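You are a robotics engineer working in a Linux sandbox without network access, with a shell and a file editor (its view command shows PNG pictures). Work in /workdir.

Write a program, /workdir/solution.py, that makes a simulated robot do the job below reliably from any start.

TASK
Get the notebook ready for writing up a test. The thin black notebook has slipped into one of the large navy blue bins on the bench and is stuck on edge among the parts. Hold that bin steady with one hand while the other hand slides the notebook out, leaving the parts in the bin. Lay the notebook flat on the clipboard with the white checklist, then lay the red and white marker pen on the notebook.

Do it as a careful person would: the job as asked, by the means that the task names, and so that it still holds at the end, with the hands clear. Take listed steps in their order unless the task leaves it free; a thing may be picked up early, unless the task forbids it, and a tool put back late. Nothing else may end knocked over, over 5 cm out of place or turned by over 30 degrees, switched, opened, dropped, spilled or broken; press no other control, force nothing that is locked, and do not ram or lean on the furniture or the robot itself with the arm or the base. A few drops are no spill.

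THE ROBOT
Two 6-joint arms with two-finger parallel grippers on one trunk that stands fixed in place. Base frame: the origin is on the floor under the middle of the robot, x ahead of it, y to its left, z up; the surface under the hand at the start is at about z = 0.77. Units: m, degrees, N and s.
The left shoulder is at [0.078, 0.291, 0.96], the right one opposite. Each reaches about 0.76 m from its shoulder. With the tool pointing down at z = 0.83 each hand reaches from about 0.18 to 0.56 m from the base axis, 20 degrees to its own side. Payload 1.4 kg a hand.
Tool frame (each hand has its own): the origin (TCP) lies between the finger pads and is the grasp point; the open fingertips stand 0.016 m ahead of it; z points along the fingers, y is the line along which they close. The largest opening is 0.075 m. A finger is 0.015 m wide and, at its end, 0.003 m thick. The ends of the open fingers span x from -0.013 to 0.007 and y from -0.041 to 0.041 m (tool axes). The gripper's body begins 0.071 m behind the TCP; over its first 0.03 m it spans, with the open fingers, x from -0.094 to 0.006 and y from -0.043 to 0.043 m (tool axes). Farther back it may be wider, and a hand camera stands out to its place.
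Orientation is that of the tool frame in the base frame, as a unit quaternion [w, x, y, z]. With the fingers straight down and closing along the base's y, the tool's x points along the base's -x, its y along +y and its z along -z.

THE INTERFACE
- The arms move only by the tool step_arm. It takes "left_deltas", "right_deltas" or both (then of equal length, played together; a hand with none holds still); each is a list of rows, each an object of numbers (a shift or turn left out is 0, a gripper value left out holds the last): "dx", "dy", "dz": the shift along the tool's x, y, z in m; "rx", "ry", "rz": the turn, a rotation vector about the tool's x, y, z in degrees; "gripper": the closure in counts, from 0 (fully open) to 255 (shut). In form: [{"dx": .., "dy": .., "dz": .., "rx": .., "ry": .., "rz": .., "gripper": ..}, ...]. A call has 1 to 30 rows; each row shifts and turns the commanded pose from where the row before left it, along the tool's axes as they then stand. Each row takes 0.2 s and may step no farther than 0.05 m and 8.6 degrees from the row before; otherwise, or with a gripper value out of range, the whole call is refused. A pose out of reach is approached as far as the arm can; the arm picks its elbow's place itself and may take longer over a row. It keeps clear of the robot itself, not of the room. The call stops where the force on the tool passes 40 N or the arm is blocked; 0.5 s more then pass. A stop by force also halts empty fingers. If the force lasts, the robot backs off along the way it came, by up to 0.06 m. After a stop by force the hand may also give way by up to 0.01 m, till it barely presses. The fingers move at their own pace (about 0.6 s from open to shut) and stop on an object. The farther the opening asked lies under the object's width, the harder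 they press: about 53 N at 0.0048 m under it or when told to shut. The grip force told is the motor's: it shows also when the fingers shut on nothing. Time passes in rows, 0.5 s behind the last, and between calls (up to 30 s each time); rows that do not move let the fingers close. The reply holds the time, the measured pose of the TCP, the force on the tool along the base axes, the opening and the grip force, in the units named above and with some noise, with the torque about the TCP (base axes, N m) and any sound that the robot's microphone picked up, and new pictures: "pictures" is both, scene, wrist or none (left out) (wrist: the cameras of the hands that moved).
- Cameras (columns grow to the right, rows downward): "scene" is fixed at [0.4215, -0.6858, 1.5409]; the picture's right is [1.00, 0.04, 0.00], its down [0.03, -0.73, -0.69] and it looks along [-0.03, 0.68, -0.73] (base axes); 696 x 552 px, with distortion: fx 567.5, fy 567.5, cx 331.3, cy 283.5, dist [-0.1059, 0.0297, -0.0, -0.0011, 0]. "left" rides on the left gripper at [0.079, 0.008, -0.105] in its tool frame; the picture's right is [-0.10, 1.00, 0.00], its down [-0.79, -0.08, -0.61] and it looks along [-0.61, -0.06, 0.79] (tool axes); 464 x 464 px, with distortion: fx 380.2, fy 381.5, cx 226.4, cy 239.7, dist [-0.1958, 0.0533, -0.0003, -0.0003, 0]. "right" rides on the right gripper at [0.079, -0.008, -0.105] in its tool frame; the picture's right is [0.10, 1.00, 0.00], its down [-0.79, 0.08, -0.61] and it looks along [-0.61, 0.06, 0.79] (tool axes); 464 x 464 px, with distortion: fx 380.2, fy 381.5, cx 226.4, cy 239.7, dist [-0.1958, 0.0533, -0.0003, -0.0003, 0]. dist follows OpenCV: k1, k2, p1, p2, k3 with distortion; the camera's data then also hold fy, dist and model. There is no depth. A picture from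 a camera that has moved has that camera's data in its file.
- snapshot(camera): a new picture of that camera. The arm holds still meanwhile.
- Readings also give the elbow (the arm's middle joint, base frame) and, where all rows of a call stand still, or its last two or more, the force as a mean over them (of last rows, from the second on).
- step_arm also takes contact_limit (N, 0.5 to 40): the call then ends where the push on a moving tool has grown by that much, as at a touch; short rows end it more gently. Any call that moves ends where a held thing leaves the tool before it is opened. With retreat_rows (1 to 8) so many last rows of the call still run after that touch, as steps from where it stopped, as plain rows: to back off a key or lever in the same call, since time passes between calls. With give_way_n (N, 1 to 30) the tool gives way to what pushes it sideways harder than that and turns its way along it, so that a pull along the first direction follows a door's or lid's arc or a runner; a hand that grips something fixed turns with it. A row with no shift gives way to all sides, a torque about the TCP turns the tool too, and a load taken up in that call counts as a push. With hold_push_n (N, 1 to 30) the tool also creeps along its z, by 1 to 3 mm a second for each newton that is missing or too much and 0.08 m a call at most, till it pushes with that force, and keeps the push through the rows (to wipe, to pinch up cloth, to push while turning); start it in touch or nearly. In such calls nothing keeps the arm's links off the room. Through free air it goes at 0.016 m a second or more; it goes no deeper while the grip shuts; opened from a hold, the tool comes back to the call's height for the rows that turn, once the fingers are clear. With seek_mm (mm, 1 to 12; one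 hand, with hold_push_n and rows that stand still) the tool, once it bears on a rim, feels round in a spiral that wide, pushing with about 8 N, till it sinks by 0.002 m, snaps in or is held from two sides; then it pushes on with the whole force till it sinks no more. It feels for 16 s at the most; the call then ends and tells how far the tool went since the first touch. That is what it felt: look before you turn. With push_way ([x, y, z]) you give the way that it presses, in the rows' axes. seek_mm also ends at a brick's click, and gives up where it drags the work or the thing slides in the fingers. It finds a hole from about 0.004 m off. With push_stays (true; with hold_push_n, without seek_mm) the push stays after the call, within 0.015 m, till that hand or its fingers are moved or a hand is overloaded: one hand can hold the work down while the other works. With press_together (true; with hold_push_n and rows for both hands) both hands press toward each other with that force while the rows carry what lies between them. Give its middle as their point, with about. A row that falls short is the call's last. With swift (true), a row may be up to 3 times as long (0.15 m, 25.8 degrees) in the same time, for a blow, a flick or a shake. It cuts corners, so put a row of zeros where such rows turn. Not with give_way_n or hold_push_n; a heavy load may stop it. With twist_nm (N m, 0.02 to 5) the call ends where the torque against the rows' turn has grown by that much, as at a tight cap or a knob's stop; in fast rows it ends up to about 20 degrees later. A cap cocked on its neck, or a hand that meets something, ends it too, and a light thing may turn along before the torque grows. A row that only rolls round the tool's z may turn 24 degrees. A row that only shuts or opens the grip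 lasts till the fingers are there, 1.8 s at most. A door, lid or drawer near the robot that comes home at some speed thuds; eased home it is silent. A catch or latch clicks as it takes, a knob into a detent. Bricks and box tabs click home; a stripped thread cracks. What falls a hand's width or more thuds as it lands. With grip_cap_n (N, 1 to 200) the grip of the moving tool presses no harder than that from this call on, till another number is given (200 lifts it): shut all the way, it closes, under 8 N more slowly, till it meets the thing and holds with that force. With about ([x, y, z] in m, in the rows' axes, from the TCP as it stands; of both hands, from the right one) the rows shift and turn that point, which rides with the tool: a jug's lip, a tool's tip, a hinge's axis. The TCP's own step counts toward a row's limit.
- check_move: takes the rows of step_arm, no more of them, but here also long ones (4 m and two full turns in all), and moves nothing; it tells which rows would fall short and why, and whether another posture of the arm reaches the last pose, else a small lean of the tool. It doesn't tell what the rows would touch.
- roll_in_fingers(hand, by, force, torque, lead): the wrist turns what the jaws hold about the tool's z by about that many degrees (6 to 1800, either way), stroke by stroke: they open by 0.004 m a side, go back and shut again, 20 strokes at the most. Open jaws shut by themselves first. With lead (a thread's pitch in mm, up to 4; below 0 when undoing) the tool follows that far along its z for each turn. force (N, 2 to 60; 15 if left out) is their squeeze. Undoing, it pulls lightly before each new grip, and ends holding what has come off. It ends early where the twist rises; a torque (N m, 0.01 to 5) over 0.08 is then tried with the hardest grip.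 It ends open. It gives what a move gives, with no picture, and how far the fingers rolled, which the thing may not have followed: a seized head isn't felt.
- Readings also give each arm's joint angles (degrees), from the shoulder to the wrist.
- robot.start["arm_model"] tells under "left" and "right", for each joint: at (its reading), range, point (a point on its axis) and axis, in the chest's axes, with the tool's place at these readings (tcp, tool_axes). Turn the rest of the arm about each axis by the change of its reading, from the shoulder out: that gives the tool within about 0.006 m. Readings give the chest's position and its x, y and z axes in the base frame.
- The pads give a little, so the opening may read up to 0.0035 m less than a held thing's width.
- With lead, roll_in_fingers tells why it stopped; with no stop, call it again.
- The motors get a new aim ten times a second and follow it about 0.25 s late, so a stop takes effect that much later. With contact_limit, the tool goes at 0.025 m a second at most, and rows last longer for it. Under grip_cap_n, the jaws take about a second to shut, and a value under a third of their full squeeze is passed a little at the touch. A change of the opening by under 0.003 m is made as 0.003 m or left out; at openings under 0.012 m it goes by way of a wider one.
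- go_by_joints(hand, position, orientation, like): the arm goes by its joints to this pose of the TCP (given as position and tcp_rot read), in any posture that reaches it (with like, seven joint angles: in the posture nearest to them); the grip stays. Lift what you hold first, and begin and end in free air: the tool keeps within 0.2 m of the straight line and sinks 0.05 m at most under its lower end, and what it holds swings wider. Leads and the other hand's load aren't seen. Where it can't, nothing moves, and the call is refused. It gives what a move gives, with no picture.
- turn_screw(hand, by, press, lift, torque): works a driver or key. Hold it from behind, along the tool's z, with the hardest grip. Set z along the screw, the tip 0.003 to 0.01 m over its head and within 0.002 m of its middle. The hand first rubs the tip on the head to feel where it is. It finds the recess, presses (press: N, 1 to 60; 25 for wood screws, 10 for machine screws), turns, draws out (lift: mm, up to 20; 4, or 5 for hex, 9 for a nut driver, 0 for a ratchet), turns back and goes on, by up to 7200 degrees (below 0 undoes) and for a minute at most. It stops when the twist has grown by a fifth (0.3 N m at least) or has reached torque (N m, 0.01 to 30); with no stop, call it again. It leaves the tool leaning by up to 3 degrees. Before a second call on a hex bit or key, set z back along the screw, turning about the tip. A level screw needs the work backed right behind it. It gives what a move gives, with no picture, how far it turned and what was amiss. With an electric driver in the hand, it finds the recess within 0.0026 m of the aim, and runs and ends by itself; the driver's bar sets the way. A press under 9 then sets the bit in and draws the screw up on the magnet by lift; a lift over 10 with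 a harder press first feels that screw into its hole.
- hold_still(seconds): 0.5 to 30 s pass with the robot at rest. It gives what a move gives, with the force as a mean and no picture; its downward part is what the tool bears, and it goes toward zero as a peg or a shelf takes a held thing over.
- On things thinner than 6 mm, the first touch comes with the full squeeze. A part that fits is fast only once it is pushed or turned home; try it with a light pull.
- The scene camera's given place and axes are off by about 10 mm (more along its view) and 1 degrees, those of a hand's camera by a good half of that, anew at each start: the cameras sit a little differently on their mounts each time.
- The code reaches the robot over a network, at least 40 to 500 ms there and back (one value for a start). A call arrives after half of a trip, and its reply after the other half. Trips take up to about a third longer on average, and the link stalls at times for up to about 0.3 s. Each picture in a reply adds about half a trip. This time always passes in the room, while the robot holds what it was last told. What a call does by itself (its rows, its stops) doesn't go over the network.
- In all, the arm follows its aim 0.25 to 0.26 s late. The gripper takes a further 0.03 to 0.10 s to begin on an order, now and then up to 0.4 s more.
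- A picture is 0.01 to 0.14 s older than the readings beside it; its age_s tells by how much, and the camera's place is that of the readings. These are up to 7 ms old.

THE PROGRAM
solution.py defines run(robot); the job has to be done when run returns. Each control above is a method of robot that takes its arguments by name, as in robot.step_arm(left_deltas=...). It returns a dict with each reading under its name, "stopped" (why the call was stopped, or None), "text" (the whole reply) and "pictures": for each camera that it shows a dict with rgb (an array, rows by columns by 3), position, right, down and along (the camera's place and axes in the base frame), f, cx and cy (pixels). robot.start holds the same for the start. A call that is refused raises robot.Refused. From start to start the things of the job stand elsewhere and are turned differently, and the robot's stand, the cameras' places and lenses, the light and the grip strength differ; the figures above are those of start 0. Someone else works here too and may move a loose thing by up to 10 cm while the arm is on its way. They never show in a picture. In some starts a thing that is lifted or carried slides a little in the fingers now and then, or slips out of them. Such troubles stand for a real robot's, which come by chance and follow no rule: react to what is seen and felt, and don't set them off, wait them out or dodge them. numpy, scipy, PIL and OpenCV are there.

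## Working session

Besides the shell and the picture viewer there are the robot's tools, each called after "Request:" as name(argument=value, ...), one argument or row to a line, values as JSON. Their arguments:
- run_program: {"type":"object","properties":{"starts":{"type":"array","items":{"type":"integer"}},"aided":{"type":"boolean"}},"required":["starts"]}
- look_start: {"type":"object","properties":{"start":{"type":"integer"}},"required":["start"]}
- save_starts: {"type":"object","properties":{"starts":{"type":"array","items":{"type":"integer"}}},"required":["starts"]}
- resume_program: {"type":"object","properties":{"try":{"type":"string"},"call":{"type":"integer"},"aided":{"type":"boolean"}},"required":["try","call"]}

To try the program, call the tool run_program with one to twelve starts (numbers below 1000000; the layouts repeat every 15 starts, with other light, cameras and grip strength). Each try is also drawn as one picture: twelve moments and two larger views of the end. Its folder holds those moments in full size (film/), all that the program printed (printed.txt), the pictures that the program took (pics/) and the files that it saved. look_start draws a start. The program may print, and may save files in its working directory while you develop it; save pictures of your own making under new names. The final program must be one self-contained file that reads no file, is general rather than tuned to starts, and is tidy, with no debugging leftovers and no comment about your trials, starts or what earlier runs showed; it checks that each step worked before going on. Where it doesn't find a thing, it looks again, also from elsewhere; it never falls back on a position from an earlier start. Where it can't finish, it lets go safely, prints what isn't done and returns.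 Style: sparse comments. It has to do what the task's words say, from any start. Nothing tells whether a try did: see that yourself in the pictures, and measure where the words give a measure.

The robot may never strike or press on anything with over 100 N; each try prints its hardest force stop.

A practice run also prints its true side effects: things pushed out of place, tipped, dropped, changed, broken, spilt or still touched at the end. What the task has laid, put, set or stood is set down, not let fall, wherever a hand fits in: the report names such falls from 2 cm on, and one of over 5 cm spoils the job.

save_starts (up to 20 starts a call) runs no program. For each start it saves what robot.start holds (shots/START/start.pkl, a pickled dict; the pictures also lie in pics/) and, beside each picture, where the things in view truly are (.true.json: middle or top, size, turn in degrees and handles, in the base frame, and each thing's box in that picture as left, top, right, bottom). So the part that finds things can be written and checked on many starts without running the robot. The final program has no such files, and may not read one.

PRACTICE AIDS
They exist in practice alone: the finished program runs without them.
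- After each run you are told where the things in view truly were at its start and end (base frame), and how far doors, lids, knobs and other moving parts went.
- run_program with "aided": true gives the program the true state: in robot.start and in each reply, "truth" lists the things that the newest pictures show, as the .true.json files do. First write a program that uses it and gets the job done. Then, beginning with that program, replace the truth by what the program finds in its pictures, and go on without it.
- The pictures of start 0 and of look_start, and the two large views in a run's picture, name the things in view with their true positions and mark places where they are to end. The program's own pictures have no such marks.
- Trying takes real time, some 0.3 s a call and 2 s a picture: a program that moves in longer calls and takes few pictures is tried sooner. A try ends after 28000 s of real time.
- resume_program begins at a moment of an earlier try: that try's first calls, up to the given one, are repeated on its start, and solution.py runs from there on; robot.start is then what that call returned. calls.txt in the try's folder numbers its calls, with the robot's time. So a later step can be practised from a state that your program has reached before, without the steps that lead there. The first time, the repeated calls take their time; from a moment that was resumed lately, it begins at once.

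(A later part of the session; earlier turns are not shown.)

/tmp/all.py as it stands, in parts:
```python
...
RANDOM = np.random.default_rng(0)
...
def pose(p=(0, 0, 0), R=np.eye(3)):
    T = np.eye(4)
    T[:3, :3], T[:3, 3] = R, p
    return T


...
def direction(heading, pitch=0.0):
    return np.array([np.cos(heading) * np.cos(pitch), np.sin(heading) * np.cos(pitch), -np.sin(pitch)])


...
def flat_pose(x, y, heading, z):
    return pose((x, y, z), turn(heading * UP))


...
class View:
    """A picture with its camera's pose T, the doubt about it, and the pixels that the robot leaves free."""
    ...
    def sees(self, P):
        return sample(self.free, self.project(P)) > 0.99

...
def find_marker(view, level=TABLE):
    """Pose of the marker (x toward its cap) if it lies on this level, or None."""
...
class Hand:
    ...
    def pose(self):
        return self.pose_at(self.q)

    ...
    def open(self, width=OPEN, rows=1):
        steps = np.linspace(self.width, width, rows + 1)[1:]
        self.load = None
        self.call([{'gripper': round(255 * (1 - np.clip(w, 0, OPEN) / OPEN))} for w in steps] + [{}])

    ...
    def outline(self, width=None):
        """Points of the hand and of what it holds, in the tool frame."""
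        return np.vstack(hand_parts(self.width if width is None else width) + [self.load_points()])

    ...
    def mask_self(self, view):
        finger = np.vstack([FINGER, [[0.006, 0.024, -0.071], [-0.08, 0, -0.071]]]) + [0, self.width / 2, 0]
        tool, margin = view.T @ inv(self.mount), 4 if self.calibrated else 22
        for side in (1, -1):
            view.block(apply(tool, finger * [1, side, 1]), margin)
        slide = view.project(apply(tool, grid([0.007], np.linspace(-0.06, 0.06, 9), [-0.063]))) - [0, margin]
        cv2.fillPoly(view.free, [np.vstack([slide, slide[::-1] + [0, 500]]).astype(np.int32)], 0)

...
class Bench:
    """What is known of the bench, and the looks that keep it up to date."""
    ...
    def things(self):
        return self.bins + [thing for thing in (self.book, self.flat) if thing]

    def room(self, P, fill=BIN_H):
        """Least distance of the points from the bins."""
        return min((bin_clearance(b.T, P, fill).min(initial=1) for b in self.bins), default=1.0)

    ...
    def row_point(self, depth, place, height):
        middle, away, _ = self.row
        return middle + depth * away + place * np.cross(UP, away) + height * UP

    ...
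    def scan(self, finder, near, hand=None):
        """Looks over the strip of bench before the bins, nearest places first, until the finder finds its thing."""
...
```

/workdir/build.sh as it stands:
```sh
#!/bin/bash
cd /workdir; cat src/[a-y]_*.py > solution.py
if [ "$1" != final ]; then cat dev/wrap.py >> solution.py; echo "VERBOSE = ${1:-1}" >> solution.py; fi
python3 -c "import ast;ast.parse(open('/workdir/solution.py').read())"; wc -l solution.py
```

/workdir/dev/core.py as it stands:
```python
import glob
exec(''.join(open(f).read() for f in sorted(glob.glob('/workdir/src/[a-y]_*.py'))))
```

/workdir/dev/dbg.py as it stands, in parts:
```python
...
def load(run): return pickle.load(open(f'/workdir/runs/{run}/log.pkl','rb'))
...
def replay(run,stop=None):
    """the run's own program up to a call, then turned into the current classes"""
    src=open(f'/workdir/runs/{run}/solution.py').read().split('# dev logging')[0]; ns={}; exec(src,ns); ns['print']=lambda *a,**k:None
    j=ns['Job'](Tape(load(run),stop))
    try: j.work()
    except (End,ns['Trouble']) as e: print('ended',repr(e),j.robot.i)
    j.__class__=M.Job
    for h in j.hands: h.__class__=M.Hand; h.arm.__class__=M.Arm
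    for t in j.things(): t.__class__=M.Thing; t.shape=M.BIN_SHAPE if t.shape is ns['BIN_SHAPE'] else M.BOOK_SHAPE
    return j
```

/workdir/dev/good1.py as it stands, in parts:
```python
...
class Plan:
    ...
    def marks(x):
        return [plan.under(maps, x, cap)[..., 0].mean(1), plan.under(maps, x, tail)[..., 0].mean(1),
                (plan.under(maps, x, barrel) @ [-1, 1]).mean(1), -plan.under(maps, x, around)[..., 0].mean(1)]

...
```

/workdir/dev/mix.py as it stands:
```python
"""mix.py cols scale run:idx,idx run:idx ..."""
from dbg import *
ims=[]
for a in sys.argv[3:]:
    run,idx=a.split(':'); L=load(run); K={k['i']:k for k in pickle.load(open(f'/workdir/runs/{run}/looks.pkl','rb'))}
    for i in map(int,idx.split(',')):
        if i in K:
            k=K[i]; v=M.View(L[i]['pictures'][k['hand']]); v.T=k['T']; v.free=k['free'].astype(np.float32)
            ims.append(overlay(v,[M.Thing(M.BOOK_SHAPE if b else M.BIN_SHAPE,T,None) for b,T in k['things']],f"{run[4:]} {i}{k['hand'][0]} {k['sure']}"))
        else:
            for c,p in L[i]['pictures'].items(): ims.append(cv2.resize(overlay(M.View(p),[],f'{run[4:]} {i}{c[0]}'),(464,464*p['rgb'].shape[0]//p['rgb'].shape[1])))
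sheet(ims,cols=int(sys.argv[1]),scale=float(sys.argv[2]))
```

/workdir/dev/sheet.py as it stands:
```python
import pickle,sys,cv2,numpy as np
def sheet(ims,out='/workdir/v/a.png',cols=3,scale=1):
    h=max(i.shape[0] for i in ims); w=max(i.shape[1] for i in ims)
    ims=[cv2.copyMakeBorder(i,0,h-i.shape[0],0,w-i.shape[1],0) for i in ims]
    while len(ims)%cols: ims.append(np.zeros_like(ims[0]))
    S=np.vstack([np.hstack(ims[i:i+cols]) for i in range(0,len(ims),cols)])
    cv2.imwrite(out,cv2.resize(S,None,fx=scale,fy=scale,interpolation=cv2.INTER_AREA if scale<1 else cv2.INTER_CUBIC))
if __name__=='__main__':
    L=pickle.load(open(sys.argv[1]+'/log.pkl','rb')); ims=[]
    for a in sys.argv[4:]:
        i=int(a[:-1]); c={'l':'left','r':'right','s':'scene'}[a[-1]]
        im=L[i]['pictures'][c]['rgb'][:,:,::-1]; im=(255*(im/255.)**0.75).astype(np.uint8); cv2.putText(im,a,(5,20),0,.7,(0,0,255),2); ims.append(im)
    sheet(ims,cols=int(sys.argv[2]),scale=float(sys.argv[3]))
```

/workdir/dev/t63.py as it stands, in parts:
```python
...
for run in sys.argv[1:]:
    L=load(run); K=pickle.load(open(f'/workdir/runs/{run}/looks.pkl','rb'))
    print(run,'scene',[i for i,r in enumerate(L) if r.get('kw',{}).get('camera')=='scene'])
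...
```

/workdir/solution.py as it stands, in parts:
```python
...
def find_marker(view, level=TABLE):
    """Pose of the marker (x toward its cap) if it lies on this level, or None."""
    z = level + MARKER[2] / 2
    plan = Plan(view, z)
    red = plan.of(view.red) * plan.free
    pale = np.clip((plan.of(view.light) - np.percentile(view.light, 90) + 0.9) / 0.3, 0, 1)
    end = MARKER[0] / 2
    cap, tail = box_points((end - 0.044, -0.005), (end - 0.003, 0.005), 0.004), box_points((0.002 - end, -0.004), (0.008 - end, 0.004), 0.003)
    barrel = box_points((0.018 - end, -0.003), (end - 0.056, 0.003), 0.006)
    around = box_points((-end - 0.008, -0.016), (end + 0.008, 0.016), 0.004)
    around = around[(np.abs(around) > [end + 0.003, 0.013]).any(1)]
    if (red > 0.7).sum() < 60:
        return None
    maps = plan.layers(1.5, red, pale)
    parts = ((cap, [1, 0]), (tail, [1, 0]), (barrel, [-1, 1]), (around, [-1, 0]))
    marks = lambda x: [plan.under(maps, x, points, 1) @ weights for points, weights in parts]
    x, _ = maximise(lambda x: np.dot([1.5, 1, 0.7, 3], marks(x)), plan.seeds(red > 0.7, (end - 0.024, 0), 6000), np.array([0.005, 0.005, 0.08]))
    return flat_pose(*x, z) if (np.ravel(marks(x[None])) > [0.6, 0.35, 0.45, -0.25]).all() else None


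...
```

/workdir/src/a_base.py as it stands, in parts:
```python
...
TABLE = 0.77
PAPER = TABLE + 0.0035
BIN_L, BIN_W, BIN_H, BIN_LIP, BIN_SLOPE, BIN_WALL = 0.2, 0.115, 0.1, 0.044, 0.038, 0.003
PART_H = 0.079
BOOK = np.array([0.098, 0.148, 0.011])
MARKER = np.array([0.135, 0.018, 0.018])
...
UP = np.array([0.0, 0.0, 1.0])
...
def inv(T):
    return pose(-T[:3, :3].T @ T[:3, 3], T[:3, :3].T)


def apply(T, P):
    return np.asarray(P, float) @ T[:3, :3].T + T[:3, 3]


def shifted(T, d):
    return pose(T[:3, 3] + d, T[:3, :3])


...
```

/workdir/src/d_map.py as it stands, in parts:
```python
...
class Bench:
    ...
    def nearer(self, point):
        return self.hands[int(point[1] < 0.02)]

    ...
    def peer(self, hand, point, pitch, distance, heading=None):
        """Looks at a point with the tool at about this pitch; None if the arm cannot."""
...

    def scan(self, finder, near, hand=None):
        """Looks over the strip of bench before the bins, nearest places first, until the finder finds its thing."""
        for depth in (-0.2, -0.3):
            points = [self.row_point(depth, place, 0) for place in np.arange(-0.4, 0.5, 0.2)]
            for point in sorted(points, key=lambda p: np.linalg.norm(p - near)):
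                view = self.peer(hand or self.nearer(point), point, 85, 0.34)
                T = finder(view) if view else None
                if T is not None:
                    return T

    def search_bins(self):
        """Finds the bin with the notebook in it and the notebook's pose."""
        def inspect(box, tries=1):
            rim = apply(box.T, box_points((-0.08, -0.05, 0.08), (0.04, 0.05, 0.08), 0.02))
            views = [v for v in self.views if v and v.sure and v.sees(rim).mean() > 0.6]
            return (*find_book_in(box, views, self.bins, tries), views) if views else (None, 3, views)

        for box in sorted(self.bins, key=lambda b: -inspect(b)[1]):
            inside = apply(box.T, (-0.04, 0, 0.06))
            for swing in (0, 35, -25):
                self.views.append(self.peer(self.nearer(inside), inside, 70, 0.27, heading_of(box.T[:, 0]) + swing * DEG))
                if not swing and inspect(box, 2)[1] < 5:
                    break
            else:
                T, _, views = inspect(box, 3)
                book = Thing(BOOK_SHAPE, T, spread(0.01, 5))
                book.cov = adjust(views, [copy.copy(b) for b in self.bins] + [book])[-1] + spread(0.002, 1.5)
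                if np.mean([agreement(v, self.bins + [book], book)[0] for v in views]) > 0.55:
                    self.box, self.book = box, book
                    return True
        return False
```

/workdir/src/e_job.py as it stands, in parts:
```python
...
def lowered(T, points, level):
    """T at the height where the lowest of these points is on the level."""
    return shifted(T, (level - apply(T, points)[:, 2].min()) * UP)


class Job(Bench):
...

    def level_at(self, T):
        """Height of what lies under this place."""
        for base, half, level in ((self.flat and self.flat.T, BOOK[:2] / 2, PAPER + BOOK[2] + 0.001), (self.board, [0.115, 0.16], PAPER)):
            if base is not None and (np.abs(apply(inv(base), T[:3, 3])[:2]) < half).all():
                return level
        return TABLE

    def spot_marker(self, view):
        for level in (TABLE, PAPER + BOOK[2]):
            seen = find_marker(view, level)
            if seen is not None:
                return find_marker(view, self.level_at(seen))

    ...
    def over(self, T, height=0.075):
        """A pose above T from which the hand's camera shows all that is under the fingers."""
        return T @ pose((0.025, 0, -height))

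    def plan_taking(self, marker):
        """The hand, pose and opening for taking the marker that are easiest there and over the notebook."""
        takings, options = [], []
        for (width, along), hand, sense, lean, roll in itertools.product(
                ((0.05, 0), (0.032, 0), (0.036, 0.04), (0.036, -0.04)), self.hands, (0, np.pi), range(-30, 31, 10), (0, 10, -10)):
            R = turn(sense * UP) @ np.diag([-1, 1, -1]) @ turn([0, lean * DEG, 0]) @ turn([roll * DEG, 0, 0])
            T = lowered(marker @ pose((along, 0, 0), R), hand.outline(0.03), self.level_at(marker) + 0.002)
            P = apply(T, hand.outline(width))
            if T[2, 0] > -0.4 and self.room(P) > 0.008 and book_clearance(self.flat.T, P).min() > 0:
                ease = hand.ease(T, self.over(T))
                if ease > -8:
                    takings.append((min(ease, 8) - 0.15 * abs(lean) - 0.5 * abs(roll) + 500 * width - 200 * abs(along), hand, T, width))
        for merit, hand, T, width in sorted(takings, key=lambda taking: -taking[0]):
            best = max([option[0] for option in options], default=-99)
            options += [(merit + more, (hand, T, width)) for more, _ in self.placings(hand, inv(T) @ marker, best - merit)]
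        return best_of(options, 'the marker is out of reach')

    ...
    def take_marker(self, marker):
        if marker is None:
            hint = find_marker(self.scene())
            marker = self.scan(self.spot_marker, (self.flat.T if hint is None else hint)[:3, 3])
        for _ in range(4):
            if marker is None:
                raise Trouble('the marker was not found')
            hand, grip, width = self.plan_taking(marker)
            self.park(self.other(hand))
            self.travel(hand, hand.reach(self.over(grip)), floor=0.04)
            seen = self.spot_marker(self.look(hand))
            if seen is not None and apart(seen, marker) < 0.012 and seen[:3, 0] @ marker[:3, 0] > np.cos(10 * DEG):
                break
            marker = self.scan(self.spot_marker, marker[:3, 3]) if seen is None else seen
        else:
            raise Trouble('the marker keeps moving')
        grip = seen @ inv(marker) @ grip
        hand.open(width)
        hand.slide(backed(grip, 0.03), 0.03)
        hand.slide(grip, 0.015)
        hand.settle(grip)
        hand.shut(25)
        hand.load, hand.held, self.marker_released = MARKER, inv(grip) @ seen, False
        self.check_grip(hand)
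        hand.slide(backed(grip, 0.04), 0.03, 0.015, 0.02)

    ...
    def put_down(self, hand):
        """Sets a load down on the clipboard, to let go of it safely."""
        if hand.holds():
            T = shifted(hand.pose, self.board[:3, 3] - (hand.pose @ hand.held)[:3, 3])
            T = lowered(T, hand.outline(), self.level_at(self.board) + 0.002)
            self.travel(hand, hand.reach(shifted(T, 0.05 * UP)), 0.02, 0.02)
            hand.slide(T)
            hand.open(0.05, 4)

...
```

View /workdir/v/b.png

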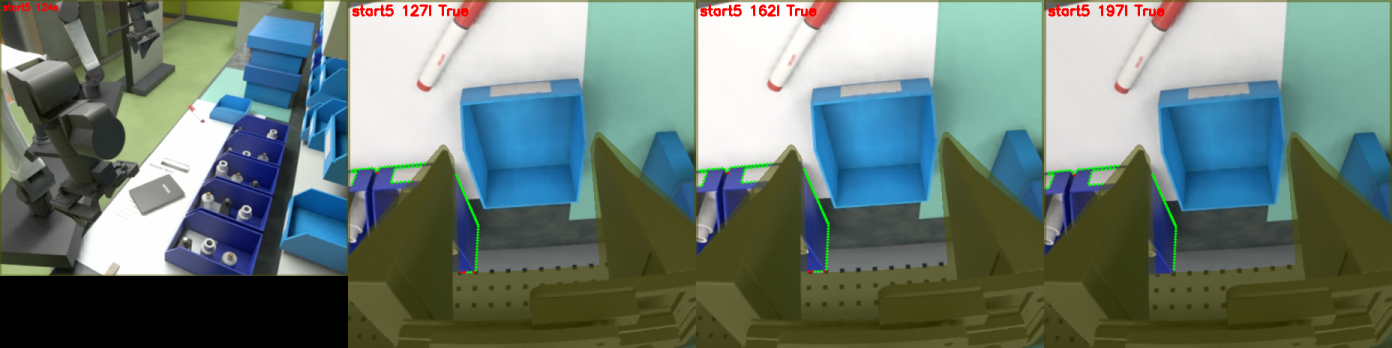

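```bash
cd /workdir/dev; python3 mix.py 5 0.6 024_start0:174 024_start2:189 024_start7:203 024_start9:172 024_start14:174; cat > t64.py <<'E'
from dbg import *
import glob,os
n=0;bad=[]
for d in sorted(glob.glob('/workdir/runs/019_*')+glob.glob('/workdir/runs/02[1234]*')):
    run=os.path.basename(d); L=load(run)
    idx=[i for i,r in enumerate(L) if r.get('kw',{}).get('camera')=='scene' and r['stack'][0]=='take_marker']
    if not idx: continue
    v=M.View(L[idx[0]]['pictures']['scene']); m=M.find_marker(v); n+=1
    if m is None: bad.append(f'{run}:{idx[0]}')
print(n,len(bad),*bad)
E
python3 t64.py
```

```text
46 11 019_start64:141 019_start66:123 019_start67:133 021_start70:130 021_start73:129 021_start75:136 022_start82:120 022_start84:121 023_start64:122 023_start82:125 024_start9:118
```

View /workdir/v/a.png

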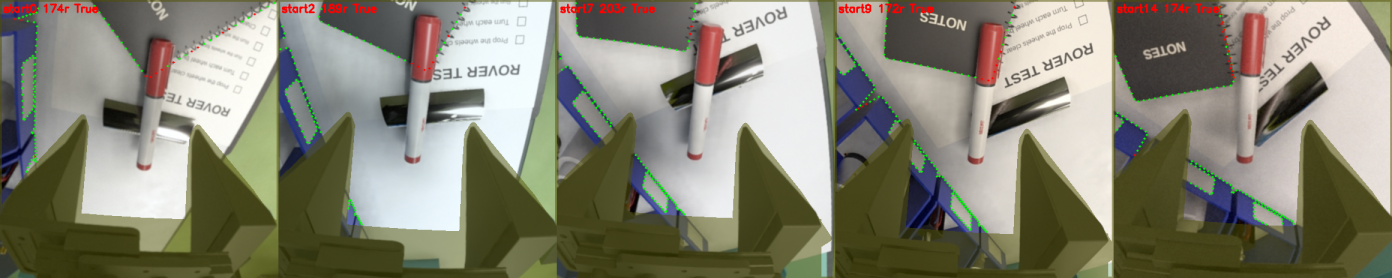

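```bash
cd /workdir/dev; cat > t65.py <<'E'
from dbg import *
import glob,os,re,inspect
src=''.join(open(f).read() for f in sorted(glob.glob('/workdir/src/[a-b]_*.py')))
src=src.replace("    if (red > 0.7).sum() < 60:\n        return None","    N=(red > 0.7).sum()\n    if N<1: return None,N,None").replace("return flat_pose(*x, z) if (np.ravel(marks(x[None])) > [0.6, 0.35, 0.45, -0.25]).all() else None","return x,N,np.ravel(marks(x[None])).round(2)")
ns={};exec(src,ns)
for a in '019_start64:141 019_start66:123 019_start67:133 021_start70:130 021_start73:129 021_start75:136 022_start82:120 022_start84:121 024_start9:118 022_start83:124 022_start86:124'.split():
    run,i=a.split(':'); L=load(run)
    print(a,ns['find_marker'](ns['View'](L[int(i)]['pictures']['scene'])))
E
python3 t65.py; python3 mix.py 4 0.75 019_start64:141 021_start70:130 022_start82:120 022_start83:124
```

```text
019_start64:141 (array([ 0.4429, -0.3805, -1.0439]), np.int64(104), array([ 0.44,  0.  ,  0.81, -0.  ]))
019_start66:123 (array([0.4845, 0.181 , 1.5794]), np.int64(120), array([ 0.55,  0.63,  0.99, -0.05]))
019_start67:133 (array([ 0.4712,  0.2095, -1.8876]), np.int64(240), array([ 0.78,  0.2 ,  1.  , -0.03]))
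021_start70:130 (array([ 0.5005,  0.2229, -1.5185]), np.int64(352), array([ 0.88,  0.18,  1.  , -0.07]))
021_start73:129 (None, np.int64(0), None)
021_start75:136 (None, np.int64(0), None)
022_start82:120 (array([ 0.3987, -0.3365, -0.1825]), np.int64(17), array([ 0.07,  0.  ,  1.  , -0.  ]))
022_start84:121 (array([ 0.4955,  0.1551, -1.2798]), np.int64(342), array([ 0.91,  0.33,  0.99, -0.04]))
024_start9:118 (array([ 0.3876, -0.3457, -0.0864]), np.int64(28), array([ 0.09,  0.01,  0.99, -0.01]))
022_start83:124 (array([0.4156, 0.0522, 0.0581]), np.int64(442), array([ 0.84,  0.61,  1.  , -0.02]))
022_start86:124 (array([0.4326, 0.1452, 1.5696]), np.int64(330), array([ 0.81,  0.77,  0.99, -0.03]))
```

View /workdir/v/a.png

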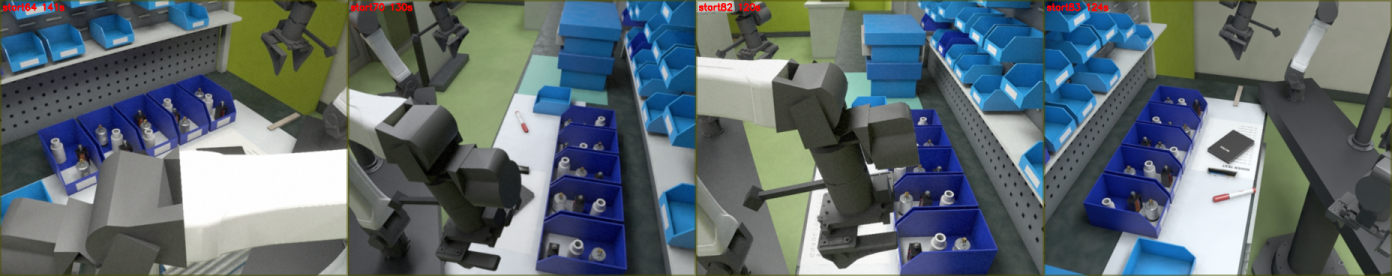

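```bash
cd /workdir/dev; cat > t66.py <<'E'
from dbg import *
import copy
run=sys.argv[1]
L=load(run); stop=[i for i,r in enumerate(L) if r.get('stack',[''])[:1]==['take_marker']][0]
try: j=pickle.load(open('/tmp/j_%s.pkl'%run,'rb'))
except Exception:
    j=replay(run,stop-1); j.robot=None; j.views=[]
    for h in j.hands: h.robot=None
    pickle.dump(j,open('/tmp/j_%s.pkl'%run,'wb'))
views=[]
def travel(self,hand,q,*a,**k): hand.q=q
def look(self,hand,again=True):
    v=M.View(L[0]['pictures'][hand.name]); v.T=hand.pose@hand.mount; hand.mask_self(v); v.name=hand.name[0]; views.append(v); return v
M.Bench.travel=travel; M.Bench.look=look
j.scan(lambda v:None,np.array([.45,.1,.77]))
d,p=np.arange(-.1,-.42,-.02),np.arange(.56,-.56,-.02)
cnt=np.zeros((len(d),len(p)),int)
for a,dd in enumerate(d):
  for b,pp in enumerate(p):
    c=j.row_point(dd,pp,.009); ring=c+.06*np.array([M.direction(t) for t in np.arange(8)*np.pi/4])
    cnt[a,b]=sum(v.sees(ring).all() for v in views)
print(len(views),[v.name for v in views])
marks=[(.508,.286),(.403,.056),(.395,.065),(.436,.143),(.516,.08),(.355,-.168)]
for a,dd in enumerate(d): print('%.2f'%dd,''.join('.' if c==0 else str(c) for c in cnt[a]))
print('     '+''.join('|' if abs(pp*10-round(pp*10))<.01 and round(pp*10)%2==0 else ' ' for pp in p))
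mid,away,_=j.row
for m in marks: v=np.r_[m,.77]-mid; print((round(float(v@away),2),round(float(v@np.cross(M.UP,away)),2)),end='')
E
python3 t66.py 023_start89
```

```text
ended End() 116
9 ['l', 'r', 'l', 'r', 'r', 'l', 'r', 'l', 'r']
-0.10 .......22221.....12211...1221.....12222.......11.........
-0.12 .......22222.....12211...1221......2222.......11.........
-0.14 .......12222.....12221....222......1222.......111........
-0.16 ......122222.....12211....122......2222.1......11........
-0.18 .1..1.1222211.11.22221...12221..1.1222211.1..11111..1....
-0.20 ..11111122211122.12221.2112211112.1222211.11111111.11....
-0.22 ..111111222112221122212211221112211222211122211111111....
-0.24 ..1111112221111...11211211222..111112221111221111........
-0.26 ......1.1221111.1.111......11...1112211.1................
-0.28 .1..1.1111121.1.1111111..11111..1.1111111.1..............
-0.30 ..1.111111112.2221111111122111112.1111111.1.1............
-0.32 ..1111111111222211111122221111122111111111111............
-0.34 ..111111111122221111111222111..11111111111111............
-0.36 ............111.......111.......11111....................
-0.38 .........................................................
-0.40 .........................................................
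             |         |         |         |         |        
(-0.29, 0.34)(-0.28, 0.09)(-0.3, 0.09)(-0.29, 0.18)(-0.19, 0.16)(-0.23, -0.13)
```

```bash
cd /workdir; python3 - <<'E'
p='src/d_map.py'
s=open(p).read()
old=s[s.index("    def scan(self, finder, near, hand=None):"):s.index("    def search_bins(self):")]
new='''    def scan(self, finder, near, hand=None):
        """Looks at a likely place and then over the strip of bench before the bins, until the finder finds its thing."""
        points, aside = [near], RANDOM.uniform(-0.03, 0.03)
        for depth, first in ((-0.27, -0.45), (-0.19, -0.36), (-0.33, -0.36)):
            strip = [self.row_point(depth, place + aside, 0) for place in np.arange(first, 0.5, 0.18)]
            points += sorted(strip, key=lambda p: np.linalg.norm(p - near))
        for point in points:
            view = self.peer(hand or self.nearer(point), point, 85, 0.36)
            T = finder(view) if view else None
            if T is not None:
                return T

'''
s=s.replace(old,new)
open(p,'w').write(s)
E
cd dev; python3 t66.py 023_start89; python3 t66.py 024_start5
```

```text
15 ['l', 'l', 'l', 'r', 'l', 'r', 'l', 'r', 'l', 'r', 'r', 'l', 'r', 'l', 'r']
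-0.10 ....11112322221112123232433231112122231111..11...........
-0.12 ....11112222231112123232333221112122221111..11...........
-0.14 ....11122222231112123232333221211123221211..11...........
-0.16 ..11121222222321132332432332222132232212111.21.1.........
-0.18 ...112222222222223333433233222313232222222121111.........
-0.20 ...122222222222333234433343223333332222233221111.111.....
-0.22 ...222322232213433324434333213333232222233221111111......
-0.24 ...12222233233323122243443332333333223233333....1........
-0.26 11.11112223142424334253534342232423122221111.1.11........
-0.28 1111111323333222434444323344322212333323111111111........
-0.30 112112113334324224454443434443222333332211112111.........
-0.32 111212223333423233434443354543312233333212121111.........
-0.34 ...11112222222222222222223334322222222111111.............
-0.36 ...11111111122222211112222211222211111111111.............
-0.38 ...111111111222222111122221..111111111111111.............
-0.40 ..............111......111....1111.......................
             |         |         |         |         |        
(-0.29, 0.34)(-0.28, 0.09)(-0.3, 0.09)(-0.29, 0.18)(-0.19, 0.16)(-0.23, -0.13)ended End() 122
15 ['l', 'l', 'l', 'r', 'l', 'r', 'l', 'r', 'l', 'r', 'r', 'l', 'r', 'l', 'r']
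-0.10 ....111122222211122233323232221112222221111.111..........
-0.12 ....111122222311122233422232221112222231111.111..........
-0.14 ....111222222211222233322232211112222231111.111..........
-0.16 ..1.121222232331222323433233312113222231112.111.1........
-0.18 ...1122222223332323223533433323123222232212111111.1......
-0.20 ...122222222323333322434444332333222222233311111111......
-0.22 ...122222222323333232334435222332222221233311111111......
-0.24 ...1222222323343342434444431322222232322332.1............
-0.26 .1.111121231314332332425334331423123132111111.1..........
-0.28 111111122333321233444432334443221233333111111111.........
-0.30 112112113334323224444433434543321333333111111111.........
-0.32 11121211333342311333333214445341223333221121111..........
-0.34 ...1111112222222222122222332233221221111111..............
-0.36 ...1111111112222221111222221122221111111111..............
-0.38 ...111111111222222111122111..11111111111111..............
-0.40 ................1........1....11.........................
             |         |         |         |         |        
(-0.29, 0.33)(-0.28, 0.08)(-0.29, 0.08)(-0.29, 0.17)(-0.19, 0.15)(-0.22, -0.15)
```

```bash
cd /workdir; python3 - <<'E'
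p='src/e_job.py'
s=open(p).read()
old=s[s.index("    def level_at(self, T):"):s.index("    def spot_marker(self, view):")]
new='''    def levels(self, P):
        """Height of what lies under each point: the bench, the clipboard, its clip or the notebook."""
        tops = [(self.board, [0.115, 0.16], PAPER), (self.board @ pose((0, 0.135, 0)), [0.047, 0.014], CLIP)]
        tops += [(self.flat.T, BOOK[:2] / 2, PAPER + BOOK[2] + 0.001)] if self.flat else []
        return np.max([np.where((np.abs(apply(inv(T), P)[:, :2]) < half).all(1), z, TABLE) for T, half, z in tops], 0)

    def level_at(self, marker):
        """Height of the marker's underside at its middle; it may lie across two things."""
        s = np.linspace(0.002, MARKER[0] / 2 - 0.01, 12)
        a, b = (self.levels(apply(marker, np.outer(s, [side, 0, 0]))) for side in (1, -1))
        return ((np.outer(a, s) + np.outer(s, b)) / np.add.outer(s, s)).max()

'''
s=s.replace(old,new)
old=s[s.index("            T = lowered(marker @ pose((along, 0, 0), R), hand.outline(0.03)"):s.index("        for merit, hand, T, width in sorted(takings")]
new='''            T = lowered(marker @ pose((along, 0, 0), R), hand.outline(0.03), level + 0.002)
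            P = apply(T, np.vstack([hand.outline(width), hand.outline(0.03)]))
            rise = max((self.levels(P) - P[:, 2]).max(), 0)
            if T[2, 0] > -0.4 and self.room(P) > 0.008 and rise < 0.013:
                T = shifted(T, rise * UP)
                ease = hand.ease(T, self.over(T))
                if ease > -8:
                    cost = 0.15 * abs(lean) + 0.5 * abs(roll) + 200 * abs(along) + 4000 * rise
                    takings.append((min(ease, 8) + 500 * width - cost, hand, T, width))
'''
s=s.replace(old,new)
s=s.replace("        takings, options = [], []\n","        takings, options, level = [], [], self.level_at(marker)\n")
s=s.replace("T = lowered(T, hand.outline(), self.level_at(self.board) + 0.002)","T = lowered(T, hand.outline(), self.levels(apply(T, hand.outline())).max() + 0.002)")
s=s.replace("hand.load, hand.held, self.marker_released = MARKER, inv(grip) @ seen, False","hand.load, hand.held, self.marker_released = MARKER, inv(grip) @ seen, False")
open(p,'w').write(s)
p='src/a_base.py'
s=open(p).read()
s=s.replace("PAPER = TABLE + 0.0035\n","PAPER, CLIP = TABLE + 0.0035, TABLE + 0.018\n")
open(p,'w').write(s)
E
grep -n "level_at\|levels" src/e_job.py; cd dev; cat > t67.py <<'E'
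from dbg import *
import time
for a in sys.argv[1:]:
    run,i=a.split(':'); i=int(i)
    j=replay(run,i); K={k['i']:k for k in pickle.load(open(f'/workdir/runs/{run}/looks.pkl','rb'))}; k=K[i]; L=load(run)
    v=M.View(L[i]['pictures'][k['hand']]); v.T=k['T']; v.free=k['free'].astype(np.float32)
    m=j.spot_marker(v); t=time.time(); h,T,w=j.plan_taking(m)
    print(run,'level',round(j.level_at(m)-M.TABLE,4),'board',(M.inv(j.board)@m)[:2,3],h.name,w,'tcp in marker',(M.inv(m)@T)[:3,3],'z',T[:3,2].round(2),round(time.time()-t,1))
E
(python3 t67.py 024_start0:174 024_start2:189 024_start7:203 > /tmp/o1 & python3 t67.py 024_start9:172 024_start14:174 >/tmp/o2; wait); cat /tmp/o1 /tmp/o2 | grep -v ended
```

```text
200:    def levels(self, P):
206:    def level_at(self, marker):
209:        a, b = (self.levels(apply(marker, np.outer(s, [side, 0, 0]))) for side in (1, -1))
216:                return find_marker(view, self.level_at(seen))
227:        takings, options, level = [], [], self.level_at(marker)
233:            rise = max((self.levels(P) - P[:, 2]).max(), 0)
360:            T = lowered(T, hand.outline(), self.levels(apply(T, hand.outline())).max() + 0.002)Traceback (most recent call last):
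  File "/workdir/dev/t67.py", line 5, in <module>
    j=replay(run,i); K={k['i']:k for k in pickle.load(open(f'/workdir/runs/{run}/looks.pkl','rb'))}; k=K[i]; L=load(run)
  File "/workdir/dev/dbg.py", line 33, in replay
    try: j.work()
         ~~~~~~^^
  File "<string>", line 1441, in work
  File "<string>", line 1407, in advance
  File "<string>", line 1376, in lay_marker
  File "<string>", line 973, in look
  File "<string>", line 867, in picture
  File "/workdir/dev/dbg.py", line 27, in f
    s.i+=1; assert s.L[s.i]['call']==name,(s.i,name,s.L[s.i]['call']); return s.L[s.i]
                   ^^^^^^^^^^^^^^^^^^^^^^
AssertionError: (146, 'snapshot', 'step_arm')
Traceback (most recent call last):
  File "/workdir/dev/t67.py", line 5, in <module>
    j=replay(run,i); K={k['i']:k for k in pickle.load(open(f'/workdir/runs/{run}/looks.pkl','rb'))}; k=K[i]; L=load(run)
  File "/workdir/dev/dbg.py", line 33, in replay
    try: j.work()
         ~~~~~~^^
  File "<string>", line 1441, in work
  File "<string>", line 1407, in advance
  File "<string>", line 1376, in lay_marker
  File "<string>", line 973, in look
  File "<string>", line 867, in picture
  File "/workdir/dev/dbg.py", line 27, in f
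    s.i+=1; assert s.L[s.i]['call']==name,(s.i,name,s.L[s.i]['call']); return s.L[s.i]
                   ^^^^^^^^^^^^^^^^^^^^^^
AssertionError: (156, 'snapshot', 'step_arm')
```

```bash
cd /workdir/dev; python3 - <<'E'
s=open('dbg.py').read()
s=s.replace("""src=open(f'/workdir/runs/{run}/solution.py').read().split('# dev logging')[0]; ns={}""","""full=open(f'/workdir/runs/{run}/solution.py').read(); src=full.split('# dev logging')[0]+full.split('\\nVERBOSE = ')[-1][1:]; ns={}""")
open('dbg.py','w').write(s)
E
(python3 t67.py 024_start0:174 024_start2:189 024_start7:203 > /tmp/o1 & python3 t67.py 024_start9:172 024_start14:174 >/tmp/o2; wait); cat /tmp/o1 /tmp/o2 | grep -v ended
```

```text
024_start0 level 0.0177 board [0.0009 0.1156] right 0.05 tcp in marker [0.     0.     0.0087] z [ 0.  0. -1.] 1.9
024_start2 level 0.0177 board [0.0106 0.118 ] right 0.05 tcp in marker [0.     0.     0.0087] z [ 0.  0. -1.] 1.8
024_start9 level 0.0173 board [0.031 0.104] right 0.05 tcp in marker [0.     0.     0.0086] z [ 0.  0. -1.] 1.6
024_start14 level 0.0128 board [0.0134 0.1016] right 0.05 tcp in marker [0.     0.     0.0098] z [-0.04  0.17 -0.98] 1.6Traceback (most recent call last):
  File "/workdir/dev/t67.py", line 5, in <module>
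    j=replay(run,i); K={k['i']:k for k in pickle.load(open(f'/workdir/runs/{run}/looks.pkl','rb'))}; k=K[i]; L=load(run)
  File "/workdir/dev/dbg.py", line 33, in replay
    try: j.work()
         ~~~~~~^^
  File "<string>", line 1441, in work
  File "<string>", line 1416, in advance
  File "<string>", line 1203, in take_out_book
  File "<string>", line 973, in look
  File "<string>", line 860, in picture
  File "<string>", line 757, in call
  File "/workdir/dev/dbg.py", line 27, in f
    s.i+=1; assert s.L[s.i]['call']==name,(s.i,name,s.L[s.i]['call']); return s.L[s.i]
                   ^^^^^^^^^^^^^^^^^^^^^^
AssertionError: (93, 'step_arm', 'snapshot')
```

```bash
cd /workdir; python3 - <<'E'
p='src/e_job.py'
s=open(p).read()
old=s[s.index("            T = lowered(marker @ pose((along, 0, 0), R), hand.outline(0.03)"):s.index("        for merit, hand, T, width in sorted(takings")]
new='''            T = marker @ pose((along, 0, 0), R)
            P = apply(T, np.vstack([hand.outline(width), hand.outline(0.03)]))
            rise = max(self.levels(P[P[:, 2] < P[:, 2].min() + 0.012]).max() - level, -0.007)
            T = lowered(T, hand.outline(0.03), level + rise + 0.002)
            if T[2, 0] > -0.4 and rise < 0.015 and self.room(apply(T, hand.outline(width))) > 0.008:
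                ease = hand.ease(T, self.over(T))
                if ease > -8:
                    cost = 0.15 * abs(lean) + 0.5 * abs(roll) + 200 * abs(along) + 2000 * max(rise, 0)
                    takings.append((min(ease, 8) + 500 * width - cost, hand, T, width))
'''
s=s.replace(old,new)
open(p,'w').write(s)
E
cd dev; (python3 t67.py 024_start0:174 024_start2:189 023_start89:124 > /tmp/o1 & python3 t67.py 024_start9:172 024_start14:174 >/tmp/o2; wait); cat /tmp/o1 /tmp/o2 | grep -v ended; cd ..; sed -n '/^_carry, _DROPPED/,$p' runs/024_start0/solution.py > dev/drop_hook.py; ./build.sh 0; cat dev/drop_hook.py >> solution.py
```

```text
024_start0 level 0.0177 board [0.0009 0.1156] right 0.05 tcp in marker [0.    0.    0.009] z [ 0.  0. -1.] 2.0
024_start2 level 0.0177 board [0.0106 0.118 ] right 0.05 tcp in marker [0.    0.    0.009] z [ 0.  0. -1.] 1.9
023_start89 level 0.0 board [-0.0102  0.2438] right 0.05 tcp in marker [0.     0.     0.0101] z [ 0.34  0.03 -0.94] 2.0
024_start9 level 0.0173 board [0.031 0.104] right 0.05 tcp in marker [0.     0.     0.0093] z [ 0.  0. -1.] 1.6
024_start14 level 0.0128 board [0.0134 0.1016] right 0.05 tcp in marker [0.     0.     0.0123] z [ 0.  0. -1.] 1.6
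1504 solution.py
```

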